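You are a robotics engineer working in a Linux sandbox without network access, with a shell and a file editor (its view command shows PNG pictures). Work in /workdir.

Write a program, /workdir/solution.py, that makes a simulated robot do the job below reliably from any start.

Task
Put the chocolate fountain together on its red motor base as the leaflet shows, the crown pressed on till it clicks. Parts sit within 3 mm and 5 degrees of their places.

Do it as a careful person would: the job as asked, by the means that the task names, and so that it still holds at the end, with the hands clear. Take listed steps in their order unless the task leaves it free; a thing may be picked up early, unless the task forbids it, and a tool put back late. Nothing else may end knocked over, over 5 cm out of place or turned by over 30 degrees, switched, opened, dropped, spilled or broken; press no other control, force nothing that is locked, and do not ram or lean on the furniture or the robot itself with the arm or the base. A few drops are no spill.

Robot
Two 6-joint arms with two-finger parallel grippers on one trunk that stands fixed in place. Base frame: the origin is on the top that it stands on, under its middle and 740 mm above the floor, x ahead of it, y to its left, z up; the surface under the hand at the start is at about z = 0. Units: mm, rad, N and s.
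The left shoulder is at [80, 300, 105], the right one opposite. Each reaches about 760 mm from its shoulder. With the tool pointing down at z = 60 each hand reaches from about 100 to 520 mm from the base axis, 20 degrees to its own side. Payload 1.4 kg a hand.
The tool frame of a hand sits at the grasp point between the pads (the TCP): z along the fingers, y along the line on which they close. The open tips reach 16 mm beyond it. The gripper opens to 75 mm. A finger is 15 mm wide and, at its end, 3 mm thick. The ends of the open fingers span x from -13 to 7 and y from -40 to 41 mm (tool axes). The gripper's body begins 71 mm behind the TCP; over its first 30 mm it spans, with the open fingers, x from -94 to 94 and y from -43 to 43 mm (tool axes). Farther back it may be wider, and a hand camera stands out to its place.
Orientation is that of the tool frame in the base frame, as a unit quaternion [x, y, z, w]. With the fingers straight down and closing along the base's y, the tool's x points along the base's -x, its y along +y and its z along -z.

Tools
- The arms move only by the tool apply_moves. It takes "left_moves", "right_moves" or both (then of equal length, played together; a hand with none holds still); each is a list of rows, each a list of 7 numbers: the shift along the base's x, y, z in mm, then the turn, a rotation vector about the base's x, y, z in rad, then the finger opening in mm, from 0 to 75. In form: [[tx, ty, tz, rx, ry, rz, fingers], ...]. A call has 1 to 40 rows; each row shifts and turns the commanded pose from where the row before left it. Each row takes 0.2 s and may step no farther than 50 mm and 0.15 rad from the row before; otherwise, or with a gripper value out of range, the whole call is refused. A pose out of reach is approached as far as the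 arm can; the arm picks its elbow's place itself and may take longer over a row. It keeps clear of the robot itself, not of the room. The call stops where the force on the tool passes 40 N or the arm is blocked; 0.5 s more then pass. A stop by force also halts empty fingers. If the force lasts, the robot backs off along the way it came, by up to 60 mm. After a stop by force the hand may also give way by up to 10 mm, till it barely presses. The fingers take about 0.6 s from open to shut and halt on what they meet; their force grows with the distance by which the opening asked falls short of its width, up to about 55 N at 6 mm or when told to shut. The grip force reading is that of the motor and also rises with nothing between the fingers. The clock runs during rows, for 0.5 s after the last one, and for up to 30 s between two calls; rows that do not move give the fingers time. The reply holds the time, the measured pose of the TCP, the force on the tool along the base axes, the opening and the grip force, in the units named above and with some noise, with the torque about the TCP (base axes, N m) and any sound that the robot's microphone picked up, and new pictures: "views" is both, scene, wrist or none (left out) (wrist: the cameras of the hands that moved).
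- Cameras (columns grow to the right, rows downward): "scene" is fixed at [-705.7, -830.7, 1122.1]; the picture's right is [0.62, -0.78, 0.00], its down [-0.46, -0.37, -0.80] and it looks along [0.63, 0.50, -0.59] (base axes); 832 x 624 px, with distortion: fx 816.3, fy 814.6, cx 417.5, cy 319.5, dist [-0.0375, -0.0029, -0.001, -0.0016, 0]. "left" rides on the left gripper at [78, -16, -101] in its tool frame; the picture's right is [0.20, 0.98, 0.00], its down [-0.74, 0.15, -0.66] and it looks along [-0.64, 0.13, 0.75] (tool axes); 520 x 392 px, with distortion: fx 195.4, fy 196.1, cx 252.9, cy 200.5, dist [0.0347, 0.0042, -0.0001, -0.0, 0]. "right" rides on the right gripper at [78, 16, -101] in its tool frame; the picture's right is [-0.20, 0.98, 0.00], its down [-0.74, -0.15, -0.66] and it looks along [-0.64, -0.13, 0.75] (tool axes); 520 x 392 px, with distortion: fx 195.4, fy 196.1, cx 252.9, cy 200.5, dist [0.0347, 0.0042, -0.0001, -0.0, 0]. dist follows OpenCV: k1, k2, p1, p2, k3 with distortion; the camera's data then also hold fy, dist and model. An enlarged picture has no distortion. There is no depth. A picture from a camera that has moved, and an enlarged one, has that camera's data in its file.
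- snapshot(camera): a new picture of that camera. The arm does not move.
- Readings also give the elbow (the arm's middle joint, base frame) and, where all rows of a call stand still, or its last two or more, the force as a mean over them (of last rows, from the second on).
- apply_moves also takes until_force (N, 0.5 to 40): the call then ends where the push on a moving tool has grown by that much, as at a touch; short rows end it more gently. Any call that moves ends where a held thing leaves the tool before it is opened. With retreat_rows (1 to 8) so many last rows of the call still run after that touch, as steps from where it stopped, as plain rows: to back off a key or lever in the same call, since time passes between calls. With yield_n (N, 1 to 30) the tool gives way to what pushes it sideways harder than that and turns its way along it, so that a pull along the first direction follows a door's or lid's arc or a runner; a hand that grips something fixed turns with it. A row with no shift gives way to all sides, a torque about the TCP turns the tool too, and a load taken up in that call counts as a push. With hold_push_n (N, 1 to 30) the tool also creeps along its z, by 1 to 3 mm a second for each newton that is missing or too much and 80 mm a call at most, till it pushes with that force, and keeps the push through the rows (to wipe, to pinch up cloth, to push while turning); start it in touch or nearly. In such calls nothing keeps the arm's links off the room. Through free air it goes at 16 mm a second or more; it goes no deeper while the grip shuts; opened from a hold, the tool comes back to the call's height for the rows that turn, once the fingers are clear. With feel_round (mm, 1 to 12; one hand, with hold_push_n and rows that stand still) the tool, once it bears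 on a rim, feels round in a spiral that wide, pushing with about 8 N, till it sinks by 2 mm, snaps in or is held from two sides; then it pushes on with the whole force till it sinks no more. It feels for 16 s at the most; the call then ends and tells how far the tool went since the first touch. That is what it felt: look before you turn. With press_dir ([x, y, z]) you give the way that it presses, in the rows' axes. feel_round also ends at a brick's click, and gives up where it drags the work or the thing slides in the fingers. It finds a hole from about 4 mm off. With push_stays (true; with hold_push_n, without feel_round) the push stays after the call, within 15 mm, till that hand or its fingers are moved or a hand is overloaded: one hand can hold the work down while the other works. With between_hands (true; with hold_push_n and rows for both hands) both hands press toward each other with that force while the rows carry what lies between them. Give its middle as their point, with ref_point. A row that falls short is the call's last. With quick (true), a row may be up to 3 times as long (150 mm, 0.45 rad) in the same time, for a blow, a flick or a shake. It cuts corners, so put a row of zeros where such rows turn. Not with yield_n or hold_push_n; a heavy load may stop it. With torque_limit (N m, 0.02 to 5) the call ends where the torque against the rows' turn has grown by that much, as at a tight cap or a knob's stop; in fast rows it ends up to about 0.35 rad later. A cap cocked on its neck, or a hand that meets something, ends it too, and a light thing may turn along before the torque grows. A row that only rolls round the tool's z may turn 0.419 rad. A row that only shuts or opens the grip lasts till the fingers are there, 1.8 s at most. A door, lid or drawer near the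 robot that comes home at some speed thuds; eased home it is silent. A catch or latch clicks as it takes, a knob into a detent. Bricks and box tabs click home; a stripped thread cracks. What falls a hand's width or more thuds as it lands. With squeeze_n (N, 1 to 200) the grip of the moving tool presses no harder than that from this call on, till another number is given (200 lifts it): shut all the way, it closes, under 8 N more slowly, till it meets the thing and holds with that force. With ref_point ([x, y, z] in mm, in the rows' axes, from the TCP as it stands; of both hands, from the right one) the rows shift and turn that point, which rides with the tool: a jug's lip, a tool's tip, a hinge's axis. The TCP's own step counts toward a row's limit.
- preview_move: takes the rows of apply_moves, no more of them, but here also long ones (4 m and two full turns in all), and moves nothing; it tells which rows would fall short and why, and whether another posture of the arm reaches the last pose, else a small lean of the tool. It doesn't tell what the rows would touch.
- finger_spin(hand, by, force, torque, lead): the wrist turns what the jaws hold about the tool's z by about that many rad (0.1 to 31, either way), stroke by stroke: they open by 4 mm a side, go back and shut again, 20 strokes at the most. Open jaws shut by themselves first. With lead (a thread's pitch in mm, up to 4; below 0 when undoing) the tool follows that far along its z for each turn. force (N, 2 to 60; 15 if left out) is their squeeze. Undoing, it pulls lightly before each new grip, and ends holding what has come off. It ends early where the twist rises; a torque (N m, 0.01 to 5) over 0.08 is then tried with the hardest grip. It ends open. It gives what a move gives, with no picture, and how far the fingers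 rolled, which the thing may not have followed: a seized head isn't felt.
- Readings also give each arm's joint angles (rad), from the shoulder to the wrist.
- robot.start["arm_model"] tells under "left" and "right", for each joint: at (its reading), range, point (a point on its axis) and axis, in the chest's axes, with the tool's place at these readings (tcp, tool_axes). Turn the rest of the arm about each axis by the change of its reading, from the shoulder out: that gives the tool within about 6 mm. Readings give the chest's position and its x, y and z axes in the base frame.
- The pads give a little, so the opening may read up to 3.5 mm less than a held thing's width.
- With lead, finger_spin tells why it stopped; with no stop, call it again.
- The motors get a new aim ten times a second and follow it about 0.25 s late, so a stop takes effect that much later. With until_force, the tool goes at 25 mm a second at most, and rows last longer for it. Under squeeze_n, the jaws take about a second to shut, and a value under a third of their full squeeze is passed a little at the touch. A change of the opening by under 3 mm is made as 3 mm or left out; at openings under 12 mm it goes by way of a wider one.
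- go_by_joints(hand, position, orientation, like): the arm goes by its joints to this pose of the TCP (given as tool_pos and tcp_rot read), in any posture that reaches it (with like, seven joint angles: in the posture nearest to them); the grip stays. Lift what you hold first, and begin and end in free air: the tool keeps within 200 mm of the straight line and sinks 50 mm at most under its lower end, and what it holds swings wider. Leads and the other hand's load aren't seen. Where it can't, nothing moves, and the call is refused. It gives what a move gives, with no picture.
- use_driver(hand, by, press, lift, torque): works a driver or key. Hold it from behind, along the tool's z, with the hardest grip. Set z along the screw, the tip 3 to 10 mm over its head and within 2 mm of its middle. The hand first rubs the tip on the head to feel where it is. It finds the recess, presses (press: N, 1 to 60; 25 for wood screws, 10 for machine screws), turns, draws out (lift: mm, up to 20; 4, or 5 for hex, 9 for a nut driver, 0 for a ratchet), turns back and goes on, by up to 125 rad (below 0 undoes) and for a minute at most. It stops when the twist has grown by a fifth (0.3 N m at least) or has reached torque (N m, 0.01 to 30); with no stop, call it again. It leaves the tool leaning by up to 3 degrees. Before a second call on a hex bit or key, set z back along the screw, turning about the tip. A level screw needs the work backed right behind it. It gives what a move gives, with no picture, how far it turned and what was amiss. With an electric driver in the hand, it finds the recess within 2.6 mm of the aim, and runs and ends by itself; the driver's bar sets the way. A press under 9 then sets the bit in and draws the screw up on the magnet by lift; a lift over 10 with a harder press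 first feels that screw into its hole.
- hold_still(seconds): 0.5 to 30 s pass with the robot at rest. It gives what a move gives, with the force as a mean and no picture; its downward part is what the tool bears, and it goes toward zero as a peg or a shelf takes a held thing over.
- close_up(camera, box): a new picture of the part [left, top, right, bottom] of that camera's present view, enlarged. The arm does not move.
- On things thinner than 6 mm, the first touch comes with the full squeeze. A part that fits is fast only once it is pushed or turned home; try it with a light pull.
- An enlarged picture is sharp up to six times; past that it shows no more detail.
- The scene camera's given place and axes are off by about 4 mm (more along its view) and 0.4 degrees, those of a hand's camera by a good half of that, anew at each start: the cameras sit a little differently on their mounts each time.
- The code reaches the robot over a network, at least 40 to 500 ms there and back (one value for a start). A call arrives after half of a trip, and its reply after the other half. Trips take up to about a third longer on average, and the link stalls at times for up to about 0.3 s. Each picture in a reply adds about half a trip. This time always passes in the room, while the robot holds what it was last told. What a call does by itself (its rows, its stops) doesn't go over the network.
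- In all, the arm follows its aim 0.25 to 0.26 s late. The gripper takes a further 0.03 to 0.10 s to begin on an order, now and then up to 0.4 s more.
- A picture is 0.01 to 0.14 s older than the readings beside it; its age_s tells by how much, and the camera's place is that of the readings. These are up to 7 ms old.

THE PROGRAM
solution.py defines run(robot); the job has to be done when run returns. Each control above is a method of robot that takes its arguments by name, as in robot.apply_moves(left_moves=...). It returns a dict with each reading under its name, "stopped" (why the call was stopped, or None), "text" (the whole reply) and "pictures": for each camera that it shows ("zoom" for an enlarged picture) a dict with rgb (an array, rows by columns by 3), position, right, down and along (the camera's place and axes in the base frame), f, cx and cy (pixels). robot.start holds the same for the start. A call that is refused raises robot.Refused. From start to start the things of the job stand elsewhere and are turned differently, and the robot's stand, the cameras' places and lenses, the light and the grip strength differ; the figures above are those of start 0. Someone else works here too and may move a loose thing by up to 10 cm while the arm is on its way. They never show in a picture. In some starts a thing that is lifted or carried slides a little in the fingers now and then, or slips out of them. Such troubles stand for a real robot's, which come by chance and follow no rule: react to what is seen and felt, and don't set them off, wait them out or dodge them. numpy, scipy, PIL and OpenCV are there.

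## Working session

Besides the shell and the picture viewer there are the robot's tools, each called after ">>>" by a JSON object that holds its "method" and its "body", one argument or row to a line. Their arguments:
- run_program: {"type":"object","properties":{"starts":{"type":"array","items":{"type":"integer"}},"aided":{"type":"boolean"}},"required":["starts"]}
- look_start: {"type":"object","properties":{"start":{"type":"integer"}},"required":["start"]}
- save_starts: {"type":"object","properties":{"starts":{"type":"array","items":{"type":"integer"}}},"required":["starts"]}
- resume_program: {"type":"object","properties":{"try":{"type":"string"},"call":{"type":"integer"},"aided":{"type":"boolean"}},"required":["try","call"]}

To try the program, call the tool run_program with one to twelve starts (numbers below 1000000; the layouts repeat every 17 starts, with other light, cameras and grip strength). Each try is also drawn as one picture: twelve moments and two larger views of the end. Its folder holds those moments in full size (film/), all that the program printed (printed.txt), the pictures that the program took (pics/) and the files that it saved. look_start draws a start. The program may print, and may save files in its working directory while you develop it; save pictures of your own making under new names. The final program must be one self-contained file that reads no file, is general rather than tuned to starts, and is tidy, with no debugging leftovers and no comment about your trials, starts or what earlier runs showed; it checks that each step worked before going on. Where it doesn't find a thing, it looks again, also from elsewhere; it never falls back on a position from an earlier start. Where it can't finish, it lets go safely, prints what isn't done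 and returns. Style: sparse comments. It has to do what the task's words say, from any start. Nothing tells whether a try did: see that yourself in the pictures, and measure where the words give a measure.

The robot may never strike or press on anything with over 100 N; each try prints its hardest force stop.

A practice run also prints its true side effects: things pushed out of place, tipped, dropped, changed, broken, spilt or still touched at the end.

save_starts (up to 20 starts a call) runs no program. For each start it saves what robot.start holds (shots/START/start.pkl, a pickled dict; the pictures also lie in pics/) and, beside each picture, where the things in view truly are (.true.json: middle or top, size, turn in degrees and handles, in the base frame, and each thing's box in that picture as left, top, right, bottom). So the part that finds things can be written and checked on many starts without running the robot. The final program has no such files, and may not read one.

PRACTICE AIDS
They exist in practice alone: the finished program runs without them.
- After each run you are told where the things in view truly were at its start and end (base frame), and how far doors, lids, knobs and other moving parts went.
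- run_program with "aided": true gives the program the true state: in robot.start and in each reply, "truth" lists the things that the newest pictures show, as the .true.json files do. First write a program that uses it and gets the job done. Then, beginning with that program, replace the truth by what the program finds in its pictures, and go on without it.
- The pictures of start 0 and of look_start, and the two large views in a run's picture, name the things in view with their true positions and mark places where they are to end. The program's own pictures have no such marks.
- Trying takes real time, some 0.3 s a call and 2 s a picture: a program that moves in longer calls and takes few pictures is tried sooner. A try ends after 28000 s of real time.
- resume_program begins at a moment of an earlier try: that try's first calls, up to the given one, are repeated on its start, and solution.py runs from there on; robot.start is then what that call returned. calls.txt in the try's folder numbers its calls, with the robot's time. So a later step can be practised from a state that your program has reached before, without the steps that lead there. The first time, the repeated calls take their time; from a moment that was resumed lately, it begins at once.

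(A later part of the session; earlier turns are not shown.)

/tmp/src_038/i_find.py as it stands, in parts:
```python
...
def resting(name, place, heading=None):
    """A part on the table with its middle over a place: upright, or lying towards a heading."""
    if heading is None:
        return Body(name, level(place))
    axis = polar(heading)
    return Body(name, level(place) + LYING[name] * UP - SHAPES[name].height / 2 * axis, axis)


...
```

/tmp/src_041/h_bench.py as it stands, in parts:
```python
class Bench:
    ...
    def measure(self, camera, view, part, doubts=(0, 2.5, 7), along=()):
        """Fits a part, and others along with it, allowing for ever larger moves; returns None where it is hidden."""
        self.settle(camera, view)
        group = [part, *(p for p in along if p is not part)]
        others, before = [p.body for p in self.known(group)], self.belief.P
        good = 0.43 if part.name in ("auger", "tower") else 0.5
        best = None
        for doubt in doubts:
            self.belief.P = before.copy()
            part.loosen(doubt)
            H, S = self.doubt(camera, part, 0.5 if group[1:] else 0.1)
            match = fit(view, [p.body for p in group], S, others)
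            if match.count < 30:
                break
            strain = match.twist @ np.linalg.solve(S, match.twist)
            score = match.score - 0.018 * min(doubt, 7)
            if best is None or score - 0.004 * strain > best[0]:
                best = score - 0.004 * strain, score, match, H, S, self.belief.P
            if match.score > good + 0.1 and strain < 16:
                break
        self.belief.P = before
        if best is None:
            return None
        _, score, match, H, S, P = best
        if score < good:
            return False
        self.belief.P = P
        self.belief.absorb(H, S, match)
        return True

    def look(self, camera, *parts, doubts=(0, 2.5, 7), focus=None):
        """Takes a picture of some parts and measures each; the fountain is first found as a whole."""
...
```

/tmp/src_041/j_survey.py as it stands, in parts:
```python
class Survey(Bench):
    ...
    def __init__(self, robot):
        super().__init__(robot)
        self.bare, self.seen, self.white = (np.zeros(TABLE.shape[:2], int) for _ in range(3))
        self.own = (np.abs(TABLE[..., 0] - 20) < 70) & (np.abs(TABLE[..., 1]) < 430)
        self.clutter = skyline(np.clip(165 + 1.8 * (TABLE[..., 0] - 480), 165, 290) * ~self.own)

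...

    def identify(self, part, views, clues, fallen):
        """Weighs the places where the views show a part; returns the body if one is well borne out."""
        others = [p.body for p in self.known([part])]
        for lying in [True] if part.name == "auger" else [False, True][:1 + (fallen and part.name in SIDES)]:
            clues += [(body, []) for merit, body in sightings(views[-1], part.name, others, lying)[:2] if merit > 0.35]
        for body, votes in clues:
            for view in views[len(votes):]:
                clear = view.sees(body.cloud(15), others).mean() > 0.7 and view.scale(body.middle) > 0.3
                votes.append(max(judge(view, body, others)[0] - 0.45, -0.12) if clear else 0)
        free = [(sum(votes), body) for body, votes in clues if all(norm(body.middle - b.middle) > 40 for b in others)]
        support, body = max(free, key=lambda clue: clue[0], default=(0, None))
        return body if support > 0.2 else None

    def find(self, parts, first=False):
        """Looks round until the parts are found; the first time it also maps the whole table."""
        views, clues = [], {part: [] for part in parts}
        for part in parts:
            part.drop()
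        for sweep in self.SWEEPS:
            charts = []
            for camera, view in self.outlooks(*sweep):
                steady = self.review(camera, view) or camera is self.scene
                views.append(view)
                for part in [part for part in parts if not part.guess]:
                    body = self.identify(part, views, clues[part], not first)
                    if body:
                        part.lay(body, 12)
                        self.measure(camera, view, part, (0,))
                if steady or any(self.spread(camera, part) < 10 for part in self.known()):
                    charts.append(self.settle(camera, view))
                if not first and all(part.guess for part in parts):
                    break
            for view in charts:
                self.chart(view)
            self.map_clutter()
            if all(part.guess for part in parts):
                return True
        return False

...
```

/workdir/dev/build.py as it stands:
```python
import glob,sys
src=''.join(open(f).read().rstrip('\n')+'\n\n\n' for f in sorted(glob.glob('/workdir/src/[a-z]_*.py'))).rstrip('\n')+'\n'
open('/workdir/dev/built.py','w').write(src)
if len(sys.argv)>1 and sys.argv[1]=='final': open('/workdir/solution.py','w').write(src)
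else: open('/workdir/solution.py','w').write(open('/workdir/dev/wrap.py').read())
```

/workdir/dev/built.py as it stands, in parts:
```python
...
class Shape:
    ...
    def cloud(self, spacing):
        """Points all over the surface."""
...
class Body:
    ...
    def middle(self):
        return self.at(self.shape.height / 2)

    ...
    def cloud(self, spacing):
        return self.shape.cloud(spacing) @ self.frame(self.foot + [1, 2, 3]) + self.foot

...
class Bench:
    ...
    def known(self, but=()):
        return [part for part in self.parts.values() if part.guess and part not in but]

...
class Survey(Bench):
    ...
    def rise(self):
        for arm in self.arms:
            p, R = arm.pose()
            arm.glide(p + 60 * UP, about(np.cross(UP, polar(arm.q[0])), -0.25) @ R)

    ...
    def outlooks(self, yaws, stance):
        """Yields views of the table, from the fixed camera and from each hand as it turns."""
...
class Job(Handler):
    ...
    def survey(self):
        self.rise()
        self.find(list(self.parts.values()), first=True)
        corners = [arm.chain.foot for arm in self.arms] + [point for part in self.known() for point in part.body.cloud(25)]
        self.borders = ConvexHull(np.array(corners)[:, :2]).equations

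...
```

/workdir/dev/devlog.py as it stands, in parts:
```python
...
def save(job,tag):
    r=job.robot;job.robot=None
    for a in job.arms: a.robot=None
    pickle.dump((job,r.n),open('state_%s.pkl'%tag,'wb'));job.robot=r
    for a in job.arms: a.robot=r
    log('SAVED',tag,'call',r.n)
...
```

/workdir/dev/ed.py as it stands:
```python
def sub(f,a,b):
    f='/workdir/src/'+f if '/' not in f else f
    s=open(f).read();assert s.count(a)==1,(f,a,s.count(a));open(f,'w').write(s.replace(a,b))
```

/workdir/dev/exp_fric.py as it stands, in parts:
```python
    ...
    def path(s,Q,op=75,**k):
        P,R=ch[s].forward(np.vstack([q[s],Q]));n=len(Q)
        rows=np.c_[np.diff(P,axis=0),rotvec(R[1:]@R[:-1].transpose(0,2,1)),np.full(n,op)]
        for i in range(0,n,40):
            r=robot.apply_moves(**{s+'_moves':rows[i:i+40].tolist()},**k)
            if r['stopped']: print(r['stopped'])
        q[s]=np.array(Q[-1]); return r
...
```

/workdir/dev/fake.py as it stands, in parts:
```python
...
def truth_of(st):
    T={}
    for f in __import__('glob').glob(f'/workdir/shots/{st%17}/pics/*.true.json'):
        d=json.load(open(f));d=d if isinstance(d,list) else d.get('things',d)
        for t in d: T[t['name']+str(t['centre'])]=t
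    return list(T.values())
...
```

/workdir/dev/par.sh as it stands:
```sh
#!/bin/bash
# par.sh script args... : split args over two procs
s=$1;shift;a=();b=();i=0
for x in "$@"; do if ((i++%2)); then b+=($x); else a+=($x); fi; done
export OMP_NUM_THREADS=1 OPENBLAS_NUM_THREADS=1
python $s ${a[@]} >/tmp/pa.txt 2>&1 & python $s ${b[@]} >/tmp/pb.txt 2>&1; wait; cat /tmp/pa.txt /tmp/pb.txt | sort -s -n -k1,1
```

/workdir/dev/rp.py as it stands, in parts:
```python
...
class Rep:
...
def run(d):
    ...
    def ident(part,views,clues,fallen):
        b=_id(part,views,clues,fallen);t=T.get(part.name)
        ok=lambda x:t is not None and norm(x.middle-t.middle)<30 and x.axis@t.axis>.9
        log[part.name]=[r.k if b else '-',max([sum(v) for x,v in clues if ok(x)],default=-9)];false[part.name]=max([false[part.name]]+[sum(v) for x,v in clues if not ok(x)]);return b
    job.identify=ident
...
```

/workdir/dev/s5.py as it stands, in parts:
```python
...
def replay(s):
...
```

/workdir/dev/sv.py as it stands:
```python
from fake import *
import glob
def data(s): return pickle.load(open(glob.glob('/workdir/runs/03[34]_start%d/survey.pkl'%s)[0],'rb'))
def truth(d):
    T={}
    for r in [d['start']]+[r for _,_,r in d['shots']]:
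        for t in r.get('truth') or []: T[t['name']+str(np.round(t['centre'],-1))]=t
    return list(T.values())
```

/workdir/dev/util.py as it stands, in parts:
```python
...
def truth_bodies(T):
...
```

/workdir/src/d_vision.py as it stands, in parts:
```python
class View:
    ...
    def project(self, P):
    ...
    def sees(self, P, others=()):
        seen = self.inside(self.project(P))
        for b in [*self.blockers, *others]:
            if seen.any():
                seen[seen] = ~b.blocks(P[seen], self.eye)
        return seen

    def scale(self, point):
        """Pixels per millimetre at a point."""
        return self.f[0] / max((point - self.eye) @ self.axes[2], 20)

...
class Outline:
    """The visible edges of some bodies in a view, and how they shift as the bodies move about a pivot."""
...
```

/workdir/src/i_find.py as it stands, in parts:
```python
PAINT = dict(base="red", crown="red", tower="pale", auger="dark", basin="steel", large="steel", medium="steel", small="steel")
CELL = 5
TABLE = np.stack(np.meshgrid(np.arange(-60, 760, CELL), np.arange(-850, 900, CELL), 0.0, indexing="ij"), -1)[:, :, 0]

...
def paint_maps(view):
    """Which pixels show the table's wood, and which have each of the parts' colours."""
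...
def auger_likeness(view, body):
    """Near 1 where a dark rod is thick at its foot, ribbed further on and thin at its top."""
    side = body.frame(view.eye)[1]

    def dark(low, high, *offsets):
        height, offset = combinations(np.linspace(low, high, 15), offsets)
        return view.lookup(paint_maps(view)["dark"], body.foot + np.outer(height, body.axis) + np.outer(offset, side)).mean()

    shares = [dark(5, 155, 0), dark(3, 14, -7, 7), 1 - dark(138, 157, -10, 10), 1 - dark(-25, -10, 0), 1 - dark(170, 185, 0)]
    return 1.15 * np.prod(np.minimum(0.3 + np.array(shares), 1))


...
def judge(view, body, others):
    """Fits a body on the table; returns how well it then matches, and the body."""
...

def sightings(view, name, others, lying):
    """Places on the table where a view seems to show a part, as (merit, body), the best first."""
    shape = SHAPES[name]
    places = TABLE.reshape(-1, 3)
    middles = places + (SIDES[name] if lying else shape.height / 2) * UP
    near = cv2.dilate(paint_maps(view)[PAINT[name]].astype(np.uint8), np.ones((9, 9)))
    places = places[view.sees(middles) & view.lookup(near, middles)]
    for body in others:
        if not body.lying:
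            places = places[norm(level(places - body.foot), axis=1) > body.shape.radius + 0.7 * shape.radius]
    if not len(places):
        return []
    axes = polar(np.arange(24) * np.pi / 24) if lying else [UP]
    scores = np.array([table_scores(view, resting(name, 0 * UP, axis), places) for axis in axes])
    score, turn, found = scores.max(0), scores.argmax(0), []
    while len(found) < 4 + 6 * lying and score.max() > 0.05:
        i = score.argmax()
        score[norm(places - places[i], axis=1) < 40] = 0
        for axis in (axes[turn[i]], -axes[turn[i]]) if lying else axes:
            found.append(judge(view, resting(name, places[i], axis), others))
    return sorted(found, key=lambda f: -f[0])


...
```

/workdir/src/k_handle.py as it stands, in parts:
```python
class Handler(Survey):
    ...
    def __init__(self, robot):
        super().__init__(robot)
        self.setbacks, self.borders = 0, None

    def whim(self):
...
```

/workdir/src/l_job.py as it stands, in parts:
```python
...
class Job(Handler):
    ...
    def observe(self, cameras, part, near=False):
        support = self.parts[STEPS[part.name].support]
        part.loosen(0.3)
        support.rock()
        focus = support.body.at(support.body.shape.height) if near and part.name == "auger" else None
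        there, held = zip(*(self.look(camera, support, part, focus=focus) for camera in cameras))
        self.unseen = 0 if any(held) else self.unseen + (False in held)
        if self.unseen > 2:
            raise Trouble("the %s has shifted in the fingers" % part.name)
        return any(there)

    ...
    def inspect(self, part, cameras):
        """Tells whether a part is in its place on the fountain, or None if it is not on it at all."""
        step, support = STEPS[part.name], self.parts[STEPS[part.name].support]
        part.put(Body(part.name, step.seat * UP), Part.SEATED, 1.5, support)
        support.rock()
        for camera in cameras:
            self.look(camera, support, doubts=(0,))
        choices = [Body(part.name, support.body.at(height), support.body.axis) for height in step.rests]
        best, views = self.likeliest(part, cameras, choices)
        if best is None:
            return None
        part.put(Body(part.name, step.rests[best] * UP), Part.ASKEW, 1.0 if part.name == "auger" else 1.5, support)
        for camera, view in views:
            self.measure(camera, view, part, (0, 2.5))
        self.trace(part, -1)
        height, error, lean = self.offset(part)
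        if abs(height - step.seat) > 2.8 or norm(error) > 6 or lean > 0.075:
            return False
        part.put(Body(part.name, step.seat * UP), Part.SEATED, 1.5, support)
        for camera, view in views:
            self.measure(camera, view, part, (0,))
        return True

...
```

```bash
cd /workdir/dev; cat > /tmp/e1.py <<'EOF'
import sys; sys.path.insert(0,'/workdir/dev')
from ed import sub
sub('h_bench.py','''        best = None
        for doubt in doubts:
''','''        best, share = None, view.sees(part.body.cloud(15), others).mean()
        for doubt in [doubt for doubt in doubts if min(doubt, 7) <= 28 * share]:
''')
sub('h_bench.py','''        if best is None:
            return None
        _, score, match, H, S, P = best
        if score < good:
            return False
''','''        if best is None:
            return None
        _, score, match, H, S, P = best
        if score < good:
            return False if share > 0.25 else None
''')
sub('l_job.py','''        there, held = zip(*(self.look(camera, support, part, focus=focus) for camera in cameras))
''','''        there, held = [], []
        for camera in cameras:
            found = self.look(camera, support, part, doubts=(0, 2.5) if any(held) else (0, 2.5, 7), focus=focus)
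            there, held = there + found[:1], held + found[1:]
''')
sub('j_survey.py','''                votes.append(max(judge(view, body, others)[0] - 0.45, -0.12) if clear else 0)
''','''                votes.append(vote(view, body, others) if clear else 0)
''')
sub('i_find.py','''def sightings(view''','''def vote(view, body, others):
    """How far a view speaks for a body on the table, against nothing and against what looks much like it."""
    merit, body = judge(view, body, others)
    rivals = [resting(name, body.middle) for name in TIERS if name != body.name and body.name in TIERS]
    rivals += [resting(body.name, body.middle, -body.axis)] * body.lying
    bar = max([0.45] + [judge(view, rival, others)[0] for rival in rivals if merit > 0.45])
    return max(merit - bar, -0.12)


def sightings(view''')
sub('i_find.py','''CELL = 5
''','''TIERS = ("large", "medium", "small")
CELL = 5
''')
EOF
python /tmp/e1.py; python build.py; time ./par.sh rp.py 34 38; ./par.sh s5.py 19 31
```

```text
Traceback (most recent call last):
  File "/workdir/dev/rp.py", line 27, in <module>
    for a in sys.argv[1:]: run(glob.glob('/workdir/runs/*'+a)[-1] if '_' in a else sorted(glob.glob('/workdir/runs/044_start'+a))[0])
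                           ~~~^^^^^^^^^^^^^^^^^^^^^^^^^^^^^^^^^^^^^^^^^^^^^^^^^^^^^^^^^^^^^^^^^^^^^^^^^^^^^^^^^^^^^^^^^^^^^^^^^^^^^^^
  File "/workdir/dev/rp.py", line 22, in run
    try: job.survey()
         ~~~~~~~~~~^^
  File "/workdir/src/l_job.py", line 385, in survey
    self.find(list(self.parts.values()), first=True)
    ~~~~~~~~~^^^^^^^^^^^^^^^^^^^^^^^^^^^^^^^^^^^^^^^
  File "/workdir/src/j_survey.py", line 87, in find
    body = self.identify(part, views, clues[part], not first)
  File "/workdir/dev/rp.py", line 18, in ident
    b=_id(part,views,clues,fallen);t=T.get(part.name)
  File "/workdir/src/j_survey.py", line 71, in identify
    votes.append(vote(view, body, others) if clear else 0)
                 ~~~~^^^^^^^^^^^^^^^^^^^^
  File "/workdir/src/i_find.py", line 83, in vote
    rivals += [resting(body.name, body.middle, -body.axis)] * body.lying
              ~~~~~~~~~~~~~~~~~~~~~~~~~~~~~~~~~~~~~~~~~~~~~~^~~~~~~~~~~~
TypeError: can't multiply sequence by non-int of type 'numpy.bool'
Traceback (most recent call last):
  File "/workdir/dev/rp.py", line 27, in <module>
    for a in sys.argv[1:]: run(glob.glob('/workdir/runs/*'+a)[-1] if '_' in a else sorted(glob.glob('/workdir/runs/044_start'+a))[0])
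                           ~~~^^^^^^^^^^^^^^^^^^^^^^^^^^^^^^^^^^^^^^^^^^^^^^^^^^^^^^^^^^^^^^^^^^^^^^^^^^^^^^^^^^^^^^^^^^^^^^^^^^^^^^^
  File "/workdir/dev/rp.py", line 22, in run
    try: job.survey()
         ~~~~~~~~~~^^
  File "/workdir/src/l_job.py", line 385, in survey
    self.find(list(self.parts.values()), first=True)
    ~~~~~~~~~^^^^^^^^^^^^^^^^^^^^^^^^^^^^^^^^^^^^^^^
  File "/workdir/src/j_survey.py", line 87, in find
    body = self.identify(part, views, clues[part], not first)
  File "/workdir/dev/rp.py", line 18, in ident
    b=_id(part,views,clues,fallen);t=T.get(part.name)
  File "/workdir/src/j_survey.py", line 71, in identify
    votes.append(vote(view, body, others) if clear else 0)
                 ~~~~^^^^^^^^^^^^^^^^^^^^
  File "/workdir/src/i_find.py", line 83, in vote
    rivals += [resting(body.name, body.middle, -body.axis)] * body.lying
              ~~~~~~~~~~~~~~~~~~~~~~~~~~~~~~~~~~~~~~~~~~~~~~^~~~~~~~~~~~
TypeError: can't multiply sequence by non-int of type 'numpy.bool'
Traceback (most recent call last):
  File "/workdir/dev/s5.py", line 24, in <module>
    t0=time.time();job,d=replay(s);T=truth_bodies(truth(d))
                         ~~~~~~^^^
  File "/workdir/dev/s5.py", line 20, in replay
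    job.find(list(job.parts.values()),True)
    ~~~~~~~~^^^^^^^^^^^^^^^^^^^^^^^^^^^^^^^
  File "/workdir/src/j_survey.py", line 87, in find
    body = self.identify(part, views, clues[part], not first)
  File "/workdir/src/j_survey.py", line 71, in identify
    votes.append(vote(view, body, others) if clear else 0)
                 ~~~~^^^^^^^^^^^^^^^^^^^^
  File "/workdir/src/i_find.py", line 83, in vote
    rivals += [resting(body.name, body.middle, -body.axis)] * body.lying
              ~~~~~~~~~~~~~~~~~~~~~~~~~~~~~~~~~~~~~~~~~~~~~~^~~~~~~~~~~~
TypeError: can't multiply sequence by non-int of type 'numpy.bool'
Traceback (most recent call last):
  File "/workdir/dev/s5.py", line 24, in <module>
    t0=time.time();job,d=replay(s);T=truth_bodies(truth(d))
                         ~~~~~~^^^
  File "/workdir/dev/s5.py", line 20, in replay
    job.find(list(job.parts.values()),True)
    ~~~~~~~~^^^^^^^^^^^^^^^^^^^^^^^^^^^^^^^
  File "/workdir/src/j_survey.py", line 87, in find
    body = self.identify(part, views, clues[part], not first)
  File "/workdir/src/j_survey.py", line 71, in identify
    votes.append(vote(view, body, others) if clear else 0)
                 ~~~~^^^^^^^^^^^^^^^^^^^^
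  File "/workdir/src/i_find.py", line 83, in vote
    rivals += [resting(body.name, body.middle, -body.axis)] * body.lying
              ~~~~~~~~~~~~~~~~~~~~~~~~~~~~~~~~~~~~~~~~~~~~~~^~~~~~~~~~~~
TypeError: can't multiply sequence by non-int of type 'numpy.bool'
real	0m2.348s
user	0m2.951s
sys	0m0.270s
```

```bash
cd /workdir/dev; cat > /tmp/e1.py <<'EOF'
import sys; sys.path.insert(0,'/workdir/dev')
from ed import sub
sub('i_find.py','''    rivals += [resting(body.name, body.middle, -body.axis)] * body.lying
''','''    if body.lying and body.name != "crown":
        rivals = [resting(body.name, body.middle, -body.axis)]
''')
EOF
python /tmp/e1.py; python build.py; time ./par.sh rp.py 34 38 35 36 37 39 40 41 44 50; ./par.sh s5.py 19 31
```

```text
34 pics 9 bas@2:0.31 bas@3:0.47 tow@1:0.27 lar@1:0.28 med@1:0.25 sma@2:0.21 aug@1:-9.00/0.26 WRONG cro@3:0.33 30s
35 pics 9 bas@5:0.32 bas@5:0.30 tow@1:0.22 lar@1:0.37 med@3:0.41 sma@1:0.22 aug@3:0.58 cro@1:0.24 38s
36 pics 16 bas@1:0.21/0.09 bas@14:0.39 tow@2:0.23 lar@1:0.35 med@2:0.28 sma@6:0.31 aug@1:0.23 cro@4:0.36 35s
37 pics 9 bas@1:0.37 bas@1:0.42 tow@1:0.22 lar@2:0.67 med@1:0.27 sma@1:0.21 aug@1:0.30 cro@1:0.27 14s
38 pics 22 bas@1:0.27 bas@1:0.40 tow@3:0.34 lar@2:0.28 med@13:0.24/0.15 sma@2:0.28 aug@1:0.38 cro@1:0.25 53s
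39 pics 9 bas@1:0.35 bas@3:0.45 tow@1:0.30/0.10 lar@1:0.40 med@1:0.29/0.13 sma@1:0.40 aug@1:0.25/0.09 cro@1:0.28 23s
40 pics 9 bas@1:0.34 bas@3:0.41 tow@1:0.26 lar@1:0.23 med@2:0.33 sma@1:0.24 aug@1:0.35 cro@2:0.33 22s
41 pics 9 bas@2:0.22 bas@1:0.32 tow@1:0.33 lar@1:0.26 med@1:0.27 sma@1:0.28 aug@3:0.55 cro@1:0.20 44s
44 pics 9 bas@3:0.30 bas@1:0.32 tow@3:0.49 lar@6:0.31 med@1:0.24 sma@6:0.22 aug@1:0.43 cro@6:0.23 36s
50 pics 9 bas@1:0.33 bas@3:0.37 tow@4:0.29 lar@1:0.35 med@1:0.24 sma@1:0.26 aug@1:0.37 cro@1:0.21 22s
19 [5, 6, 6, 6, 6, 6, 6, 8] 01111101 base 11 basi 10 towe 11 larg 11 medi 12 smal 12 auge 10 crow 12 11567 56s
31 [7, 7, 7, 7, 7, 7, 7, 7] 01111101 base 3 basi NONE towe 3 larg 3 medi 4 smal 4 auge 1 crow 4 12683 19s
real	2m58.169s
user	5m13.496s
sys	0m2.373s
```

```bash
cd /workdir/dev; cat > /tmp/t1.py <<'EOF'
import sys; sys.path.insert(0,'/workdir/dev')
from rp import *
Arm.follow=nofollow
d='/workdir/runs/044_start34'
r=Rep(d);job=Job(r);T=truth_bodies(truth_of(r.n))
job.rise()
cam,view=next(job.outlooks(*job.SWEEPS[0]))
t=T['auger'];print(t.middle,t.axis)
S=sightings(view,'auger',[],True)
for m,b in S[:5]: print(round(m,2),b.middle,b.axis, auger_likeness(view,b))
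im=cv2.resize(view.rgb,None,fx=5,fy=5,interpolation=cv2.INTER_CUBIC);im0=im.copy()
for b,c in ((S[0][1],(255,0,0)),(t,(0,255,0))):
    L=Outline(view,[b],[],np.zeros(3),3.)
    for u in L.uv: cv2.circle(im,tuple(np.rint(u*5+2).astype(int)),1,c,-1)
u,v=(view.project(t.middle)*5).astype(int)
dk=cv2.resize(np.uint8(paint_maps(view)['dark'])*255,None,fx=5,fy=5,interpolation=cv2.INTER_NEAREST)
Image.fromarray(np.hstack([x[max(v-300,0):v+300,max(u-300,0):u+300] for x in (im0,im,np.dstack([dk]*3))])).save('/workdir/pics/a.png')
print(judge(view,t,[])[0],judge(view,resting('auger',S[0][1].middle,-S[0][1].axis),[])[0])
EOF
python /tmp/t1.py
```

```text
[477. 298.  11.] [ 0.12 -0.99  0.  ]
0.26 [604.67 -58.5   11.3 ] [ 0.97 -0.23 -0.  ] 0.5642666666666667
0.2 [481.52 325.26  11.3 ] [ 0.15 -0.99 -0.  ] 0.27599999999999997
0.19 [ 728.59 -232.13   11.3 ] [ 0.6  0.8 -0. ] 0.3853777777777777
0.16 [609.1  -58.22  11.3 ] [-0.99  0.12 -0.  ] 0.3335
0.13 [ 737.05 -221.35   11.3 ] [-0.57 -0.82  0.  ] 0.27599999999999997
0.23163674209976082 0.15439090456768442
```

View /workdir/pics/a.png

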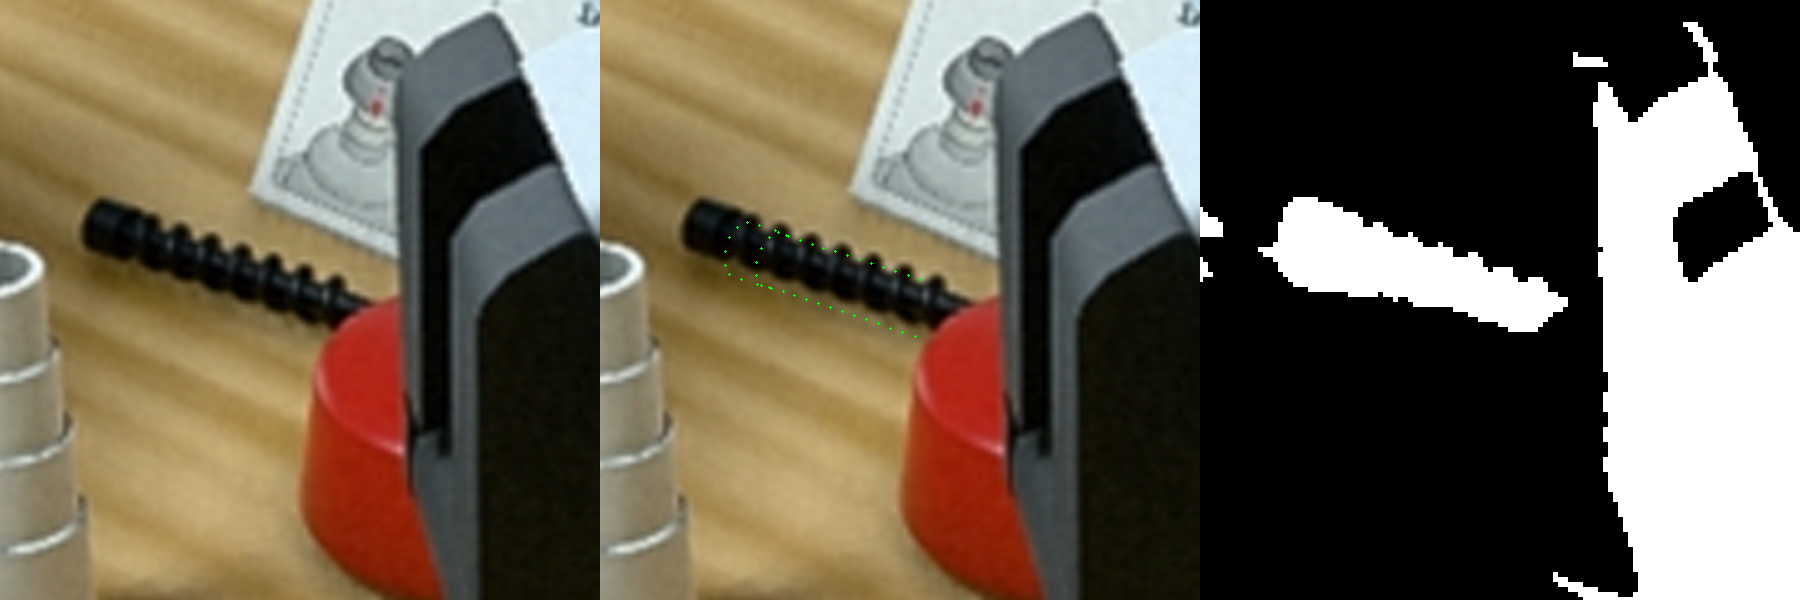

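```bash
cd /workdir/dev; cat > /tmp/t1.py <<'EOF'
import sys; sys.path.insert(0,'/workdir/dev')
from rp import *
Arm.follow=nofollow
d='/workdir/runs/044_start34'
r=Rep(d);job=Job(r);T=truth_bodies(truth_of(r.n))
_id=job.identify
def ident(part,views,clues,fallen):
    b=_id(part,views,clues,fallen)
    if part.name=='auger' and b:
        view=views[-1];t=T['auger'];print(b.middle,b.axis,[(x.middle,v) for x,v in clues])
        im=cv2.resize(view.rgb,None,fx=5,fy=5,interpolation=cv2.INTER_CUBIC);im0=im.copy()
        for x,c in ((b,(255,0,0)),(t,(0,255,0))):
            L=Outline(view,[x],[],np.zeros(3),3.)
            for u in L.uv: cv2.circle(im,tuple(np.rint(u*5+2).astype(int)),2,c,-1)
        u,v=(view.project(b.middle)*5).astype(int)
        dk=cv2.resize(np.uint8(paint_maps(view)['dark'])*255,None,fx=5,fy=5,interpolation=cv2.INTER_NEAREST)
        Image.fromarray(np.hstack([x[max(v-300,0):v+300,max(u-300,0):u+300] for x in (im0,im,np.dstack([dk]*3))])).save('/workdir/pics/a.png')
        raise End
    return b
job.identify=ident
try: job.survey()
except End: pass
EOF
python /tmp/t1.py
```

```text
[467.18 357.8   11.3 ] [-0.13  0.99 -0.  ] [(array([467.18, 357.8 ,  11.3 ]), [np.float64(0.2560709657168428)]), (array([ 728.26, -226.91,   11.3 ]), [np.float64(-0.007407261337338711)])]
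```

View /workdir/pics/a.png

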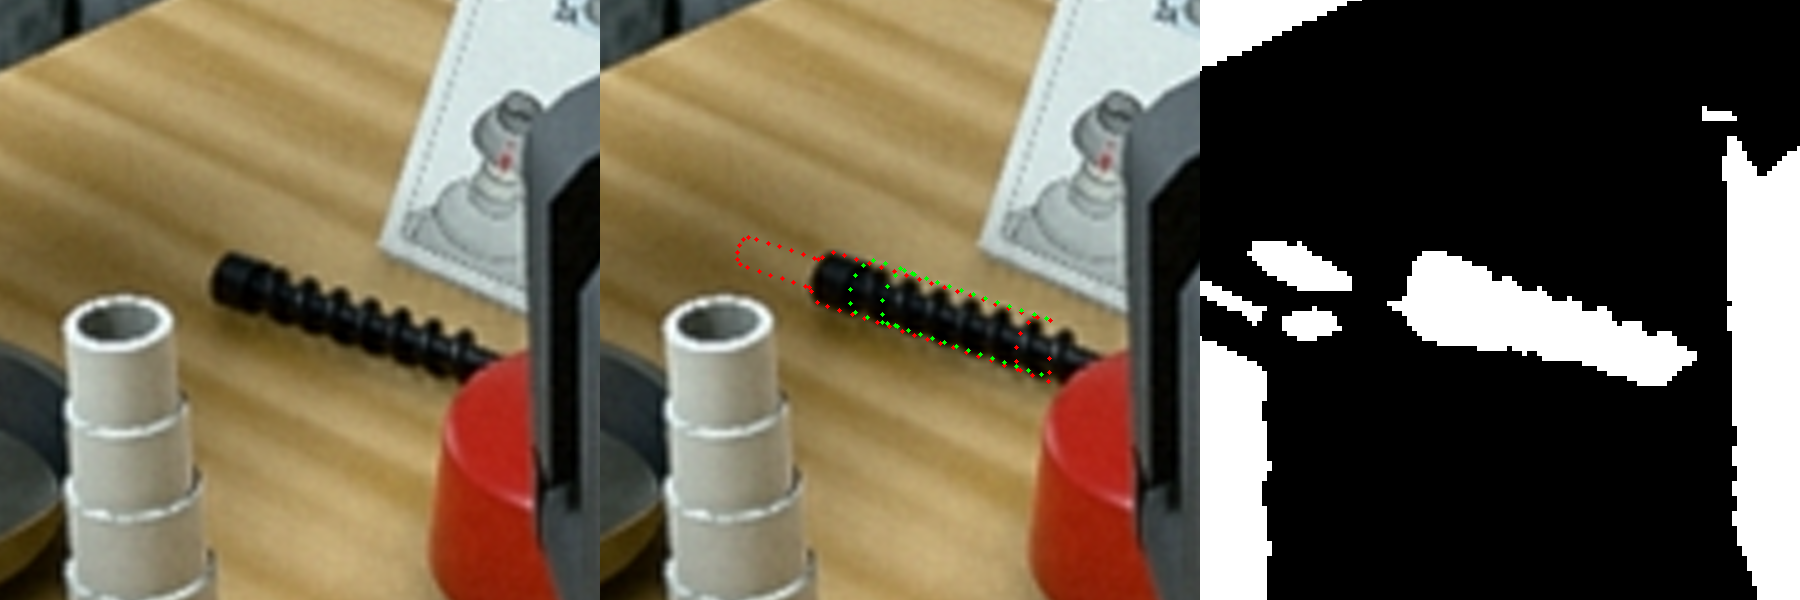

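```bash
cd /workdir/dev; cat > /tmp/e1.py <<'EOF'
import sys; sys.path.insert(0,'/workdir/dev')
from ed import sub
sub('i_find.py','''    shares = [dark(5, 155, 0), dark(3, 14, -7, 7), 1 - dark(138, 157, -10, 10), 1 - dark(-25, -10, 0), 1 - dark(170, 185, 0)]
    return 1.15 * np.prod(np.minimum(0.3 + np.array(shares), 1))
''','''    filled = [dark(5, 125, 0), dark(3, 14, -7, 7), dark(128, 155, 0)]
    empty = [dark(138, 157, -10, 10), dark(-25, -10, 0), dark(170, 185, 0)]
    return 1.15 * np.prod(np.minimum(0.3 + np.r_[filled, 1 - np.array(empty)], 1))
''')
sub('j_survey.py','''    def identify(self, part, views, clues, fallen):
        """Weighs the places where the views show a part; returns the body if one is well borne out."""
''','''    def identify(self, part, views, clues, fallen):
        """Weighs the places where the views show a part; returns the best one's support and body."""
''')
sub('j_survey.py','''        support, body = max(free, key=lambda clue: clue[0], default=(0, None))
        return body if support > 0.2 else None
''','''        return max(free, key=lambda clue: clue[0], default=(0, None))
''')
sub('j_survey.py','''        for sweep in self.SWEEPS:
            charts = []
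''','''        for sweep, enough in zip(self.SWEEPS, (0.2 if self.setbacks < 2 else 0.5, 0.2)):
            charts = []
''')
sub('j_survey.py','''                    body = self.identify(part, views, clues[part], not first)
                    if body:
''','''                    support, body = self.identify(part, views, clues[part], not first)
                    if support > enough:
''')
sub('j_survey.py','''        self.own = (''','''        self.setbacks = 0
        self.own = (''')
sub('k_handle.py','''        self.setbacks, self.borders = 0, None
''','''        self.borders = None
''')
sub('/workdir/dev/rp.py','''log[part.name]=[r.k if b else''','''log[part.name]=[r.k if b[0]>.2 else''')
EOF
python /tmp/e1.py; python build.py; time ./par.sh rp.py 34 38 35 36 37 39 40 41 44 50; ./par.sh s5.py $(seq 17 33)
```

```text
34 pics 9 bas@2:0.31 bas@3:0.46 tow@1:0.27 lar@1:0.28 med@1:0.25 sma@2:0.20 aug@5:0.31 cro@3:0.33 56s
35 pics 9 bas@5:0.32 bas@5:0.30 tow@1:0.22/0.10 lar@1:0.37 med@3:0.41 sma@1:0.22 aug@3:0.58 cro@1:0.24 41s
36 pics 16 bas@1:0.21/0.09 bas@14:0.39 tow@2:0.23 lar@1:0.35 med@2:0.28 sma@6:0.31 aug@1:0.23 cro@4:0.36 39s
37 pics 9 bas@1:0.37 bas@1:0.42 tow@1:0.22 lar@2:0.67 med@1:0.27 sma@1:0.21 aug@1:0.30 cro@1:0.27 16s
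38 pics 22 bas@1:0.27 bas@1:0.40 tow@3:0.34 lar@2:0.28 med@13:0.24/0.15 sma@2:0.28 aug@1:0.38 cro@1:0.25 53s
39 pics 9 bas@1:0.35 bas@3:0.45 tow@1:0.30/0.10 lar@1:0.40 med@1:0.29/0.13 sma@1:0.40 aug@1:0.25 cro@1:0.28 24s
40 pics 9 bas@1:0.34 bas@3:0.41 tow@1:0.26 lar@1:0.23 med@2:0.34 sma@1:0.24 aug@1:0.35 cro@2:0.32 24s
41 pics 9 bas@2:0.22 bas@1:0.32 tow@1:0.33 lar@1:0.26 med@1:0.27 sma@1:0.27 aug@3:0.47 cro@1:0.20 42s
44 pics 9 bas@3:0.30 bas@1:0.32 tow@3:0.50/0.09 lar@6:0.31 med@1:0.25 sma@6:0.22 aug@1:0.43 cro@6:0.23 33s
50 pics 9 bas@1:0.33 bas@3:0.37 tow@4:0.29 lar@1:0.35 med@1:0.24 sma@1:0.26 aug@4:0.43 cro@3:0.39 38s
17 [7, 8, 8, 8, 8, 8, 8, 8] 01111111 base 4 basi 2 towe 2 larg 2 medi 5 smal 4 auge 4 crow 6 11358 16s
18 [6, 7, 7, 7, 8, 8, 8, 8] 01111101 base 11 basi 12 towe 12 larg 10 medi 8 smal 10 auge 12 crow 12 11019 20s
19 [5, 6, 6, 6, 6, 6, 6, 8] 01111101 base 10 basi 10 towe 11 larg 11 medi 11 smal 11 auge 9 crow 12 11568 63s
20 [6, 6, 6, 7, 8, 8, 8, 8] 01101111 base 2 basi 2 towe 2 larg 3 medi 4 smal 4 auge 1 crow 5 11778 28s
21 [5, 7, 7, 7, 7, 8, 8, 8] 01111111 base 9 basi 9 towe 9 larg 9 medi 9 smal 8 auge 10 crow 8 12877 28s
22 [7, 7, 7, 8, 8, 8, 8, 8] 01111101 base 1 basi 2 towe 2 larg 2 medi 2 smal 3 auge 2 crow 2 11937 22s
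23 [8, 8, 8, 8, 8, 8, 8, 8] 01111101 base 1 basi 1 towe 2 larg 1 medi 2 smal 3 auge 1 crow 2 11718 15s
24 [7, 7, 7, 7, 8, 8, 8, 8] 01101111 base 7 basi 7 towe 8 larg 7 medi 6 smal 8 auge 7 crow 8 12154 22s
25 [6, 8, 8, 8, 8, 8, 8, 8] 01111101 base 10 basi 12 towe 9 larg 7 medi 7 smal 8 auge 11 crow 8 13023 26s
26 [7, 8, 8, 8, 8, 8, 8, 8] 01111111 base 7 basi 7 towe 5 larg 4 medi 4 smal 5 auge 7 crow 4 13149 18s
27 [7, 7, 7, 7, 7, 7, 7, 8] 01111111 base 2 basi 1 towe 4 larg 3 medi 4 smal 3 auge 2 crow 4 12036 26s
28 [6, 7, 7, 8, 8, 8, 8, 8] 01101111 base 4 basi 4 towe 4 larg 3 medi 2 smal 2 auge 5 crow 3 12929 32s
29 [4, 7, 8, 8, 8, 8, 8, 8] 01111101 base 6 basi 5 towe 8 larg 7 medi 8 smal 7 auge 4 crow 6 12060 30s
30 [7, 7, 7, 7, 7, 7, 7, 8] 01101111 base 5 basi 6 towe 6 larg 6 medi 5 smal 4 auge 7 crow 4 14085 24s
31 [7, 7, 7, 7, 7, 7, 7, 7] 01111101 base 3 basi NONE towe 3 larg 3 medi 4 smal 4 auge 1 crow 4 12686 21s
32 [5, 6, 7, 7, 7, 7, 7, 8] 01111101 base 2 basi 3 towe 2 larg 0 medi 1 smal 2 auge 2 crow 1 10465 25s
33 [8, 8, 8, 8, 8, 8, 8, 8] 01101111 base 7 basi 7 towe 7 larg 8 medi 8 smal 7 auge 7 crow 8 12281 15s
real	3m15.449s
user	5m58.917s
sys	0m2.148s
```

```bash
cd /workdir/dev; cat > /tmp/t2.py <<'EOF'
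import sys; sys.path.insert(0,'/workdir/dev')
from s5 import *
for s in [int(a) for a in sys.argv[1:]]:
    d=data(s);T=truth_bodies(truth(d));rec={}
    _id=Job.identify
    def ident(self,part,views,clues,fallen):
        r=_id(self,part,views,clues,fallen);v=views[-1];t=T[part.name];others=[p.body for p in self.known([part])]
        vis=v.sees(t.cloud(15),[b for n,b in T.items() if n!=part.name]).mean()
        near=[(x,vv) for x,vv in clues if norm(x.middle-t.middle)<35]
        m=judge(v,t,others)[0] if vis>.3 else 0
        rec.setdefault(part.name,[]).append('v%.1f s%.1f m%.2f S%s'%(vis,v.scale(t.middle),m,'%.2f'%max(sum(vv) for x,vv in near) if near else '-'))
        return r
    Job.identify=ident
    job,d=replay(s);Job.identify=_id
    for n,r in rec.items():
        if len(r)>6: print(s,n,T[n].middle[:2],' | '.join(r))
EOF
cp /tmp/t2.py t2.py; ./par.sh t2.py 19 27 30 31 32
```

```text
19 basin [218. 485.] v0.7 s0.6 m0.86 S0.00 | v0.0 s9.8 m0.00 S0.00 | v0.0 s2.3 m0.00 S0.00 | v0.4 s1.0 m0.86 S0.00 | v0.0 s0.3 m0.00 S0.00 | v0.0 s0.7 m0.00 S0.00 | v0.0 s9.8 m0.00 S0.00 | v1.0 s0.6 m0.87 S0.42
19 auger [454. 460.] v0.6 s0.6 m0.39 S0.16 | v0.0 s3.1 m0.00 S0.16 | v0.8 s0.6 m0.44 S0.14 | v1.0 s0.5 m0.60 S0.07 | v0.8 s0.2 m0.04 S0.07 | v0.2 s0.4 m0.00 S0.07 | v0.0 s9.8 m0.00 S0.07 | v1.0 s0.5 m0.83 S0.43
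27 basin [243. 477.] v0.3 s0.6 m0.00 S- | v0.0 s9.8 m0.00 S- | v0.0 s1.5 m0.00 S- | v0.5 s0.9 m0.84 S0.00 | v0.1 s0.3 m0.00 S0.00 | v0.0 s0.7 m0.00 S0.00 | v0.0 s9.8 m0.00 S0.00 | v1.0 s0.6 m0.89 S0.44
30 basin [221. 128.] v0.3 s0.9 m0.73 S- | v0.6 s0.9 m0.90 S0.00 | v0.2 s1.0 m0.00 S0.00 | v0.0 s4.0 m0.00 S0.00 | v0.8 s0.5 m0.58 S0.13 | v0.2 s0.9 m0.00 S0.13 | v0.0 s9.8 m0.00 S0.13 | v1.0 s0.8 m0.87 S0.56
31 basin [196. 520.] v0.3 s0.6 m0.88 S- | v0.0 s9.8 m0.00 S- | v0.0 s2.2 m0.00 S- | v0.6 s0.9 m0.85 S0.00 | v0.0 s0.3 m0.00 S0.00 | v0.0 s0.7 m0.00 S0.00 | v0.0 s9.8 m0.00 S0.00 | v0.1 s0.5 m0.00 S0.00
32 medium [ 251. -170.] v0.0 s0.8 m0.00 S- | v1.0 s0.4 m0.72 S0.20 | v0.1 s0.8 m0.00 S0.20 | v0.0 s9.8 m0.00 S0.20 | v0.4 s1.0 m0.56 S0.20 | v0.1 s1.0 m0.00 S0.20 | v0.0 s2.7 m0.00 S0.20 | v0.5 s0.7 m0.67 S0.20
```

```bash
cd /workdir/dev; cat > /tmp/e1.py <<'EOF'
import sys; sys.path.insert(0,'/workdir/dev')
from ed import sub
sub('j_survey.py','''            for view in views[len(votes):]:
                clear = view.sees(body.cloud(15), others).mean() > 0.7 and view.scale(body.middle) > 0.3
                votes.append(vote(view, body, others) if clear else 0)
''','''            votes += [vote(view, body, others) for view in views[len(votes):]]
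''')
sub('i_find.py','''    merit, body = judge(view, body, others)
    rivals''','''    clear = (view.sees(body.cloud(15), others).mean() - (0.5 if body.lying else 0.25)) / 0.4
    if clear <= 0 or view.scale(body.middle) < 0.3:
        return 0
    merit, body = judge(view, body, others)
    rivals''')
sub('i_find.py','''    return max(merit - bar, -0.12)
''','''    return max(merit - bar, -0.12) * min(clear, 1)
''')
EOF
python /tmp/e1.py; python build.py; time ./par.sh rp.py 34 38 35 36 37 39 40 41 44 50; ./par.sh s5.py $(seq 17 33)
```

```text
34 pics 9 bas@2:0.31 bas@3:0.46 tow@1:0.27 lar@1:0.28 med@1:0.25 sma@2:0.20 aug@5:0.31 cro@3:0.33 55s
35 pics 9 bas@1:0.23 bas@1:0.29 tow@1:0.21 lar@1:0.37 med@3:0.41 sma@1:0.24 aug@3:0.58 cro@1:0.24 34s
36 pics 9 bas@1:0.21/0.09 bas@1:0.22 tow@2:0.23 lar@1:0.34 med@1:0.24 sma@4:0.30 aug@1:0.21 cro@4:0.37 21s
37 pics 9 bas@1:0.37 bas@1:0.42 tow@1:0.22 lar@2:0.68 med@1:0.27 sma@1:0.21 aug@1:0.30 cro@1:0.27 15s
38 pics 9 bas@1:0.27 bas@1:0.40 tow@2:0.24 lar@2:0.28 med@3:0.37 sma@2:0.28 aug@1:0.38 cro@1:0.25 28s
39 pics 9 bas@1:0.35 bas@3:0.45 tow@1:0.30/0.10 lar@1:0.40 med@1:0.29/0.12 sma@1:0.39 aug@1:0.25 cro@1:0.28 22s
40 pics 9 bas@1:0.34 bas@3:0.49 tow@1:0.26 lar@1:0.22 med@2:0.34 sma@1:0.24 aug@1:0.35 cro@2:0.31 23s
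41 pics 9 bas@2:0.46 bas@1:0.32 tow@1:0.33 lar@1:0.26/0.05 med@1:0.27 sma@1:0.27 aug@3:0.47 cro@1:0.20 40s
44 pics 9 bas@3:0.49 bas@1:0.32 tow@1:0.28 lar@2:0.34 med@1:0.28 sma@4:0.25 aug@1:0.43 cro@6:0.42 24s
50 pics 9 bas@1:0.33 bas@1:0.23 tow@4:0.29 lar@1:0.33 med@1:0.27 sma@1:0.26 aug@4:0.49 cro@3:0.38 33s
17 [7, 8, 8, 8, 8, 8, 8, 8] 01111111 base 4 basi 2 towe 2 larg 2 medi 5 smal 4 auge 4 crow 6 11358 16s
18 [6, 7, 7, 7, 8, 8, 8, 8] 01111101 base 11 basi 12 towe 12 larg 10 medi 8 smal 10 auge 12 crow 12 11021 19s
19 [6, 7, 7, 7, 7, 7, 7, 8] 01111101 base 10 basi 10 towe 11 larg 11 medi 12 smal 11 auge 9 crow 12 11598 54s
20 [6, 6, 6, 7, 8, 8, 8, 8] 01101111 base 2 basi 2 towe 2 larg 3 medi 4 smal 4 auge 2 crow 5 11746 27s
21 [5, 7, 7, 7, 8, 8, 8, 8] 01111111 base 9 basi 9 towe 9 larg 9 medi 9 smal 8 auge 10 crow 8 12884 27s
22 [7, 7, 7, 8, 8, 8, 8, 8] 01111101 base 1 basi 2 towe 2 larg 2 medi 2 smal 3 auge 2 crow 2 11960 21s
23 [7, 7, 8, 8, 8, 8, 8, 8] 01111101 base 1 basi 1 towe 2 larg 1 medi 2 smal 3 auge 1 crow 2 11654 23s
24 [8, 8, 8, 8, 8, 8, 8, 8] 01101111 base 7 basi 7 towe 8 larg 8 medi 7 smal 9 auge 7 crow 8 12197 17s
25 [7, 8, 8, 8, 8, 8, 8, 8] 01111101 base 10 basi 12 towe 9 larg 7 medi 7 smal 8 auge 11 crow 8 12932 23s
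26 [7, 8, 8, 8, 8, 8, 8, 8] 01111111 base 7 basi 7 towe 5 larg 4 medi 4 smal 5 auge 7 crow 4 13148 17s
27 [7, 7, 7, 8, 8, 8, 8, 8] 01111111 base 2 basi 2 towe 4 larg 3 medi 4 smal 4 auge 2 crow 5 12339 20s
28 [6, 7, 7, 8, 8, 8, 8, 8] 01101111 base 4 basi 4 towe 4 larg 3 medi 2 smal 2 auge 5 crow 3 12928 30s
29 [4, 7, 8, 8, 8, 8, 8, 8] 01111101 base 6 basi 5 towe 8 larg 7 medi 8 smal 7 auge 4 crow 6 12007 28s
30 [7, 8, 8, 8, 8, 8, 8, 8] 01101111 base 5 basi 7 towe 7 larg 6 medi 5 smal 4 auge 8 crow 4 14070 16s
31 [7, 7, 7, 8, 8, 8, 8, 8] 01111101 base 3 basi 2 towe 3 larg 3 medi 4 smal 4 auge 2 crow 4 11808 16s
32 [5, 7, 7, 7, 8, 8, 8, 8] 01111101 base 2 basi 3 towe 2 larg 1 medi 1 smal 2 auge 3 crow 1 10472 20s
33 [8, 8, 8, 8, 8, 8, 8, 8] 01101111 base 9 basi 8 towe 8 larg 9 medi 8 smal 8 auge 8 crow 9 12516 15s
real	2m31.509s
user	4m51.600s
sys	0m1.918s
```

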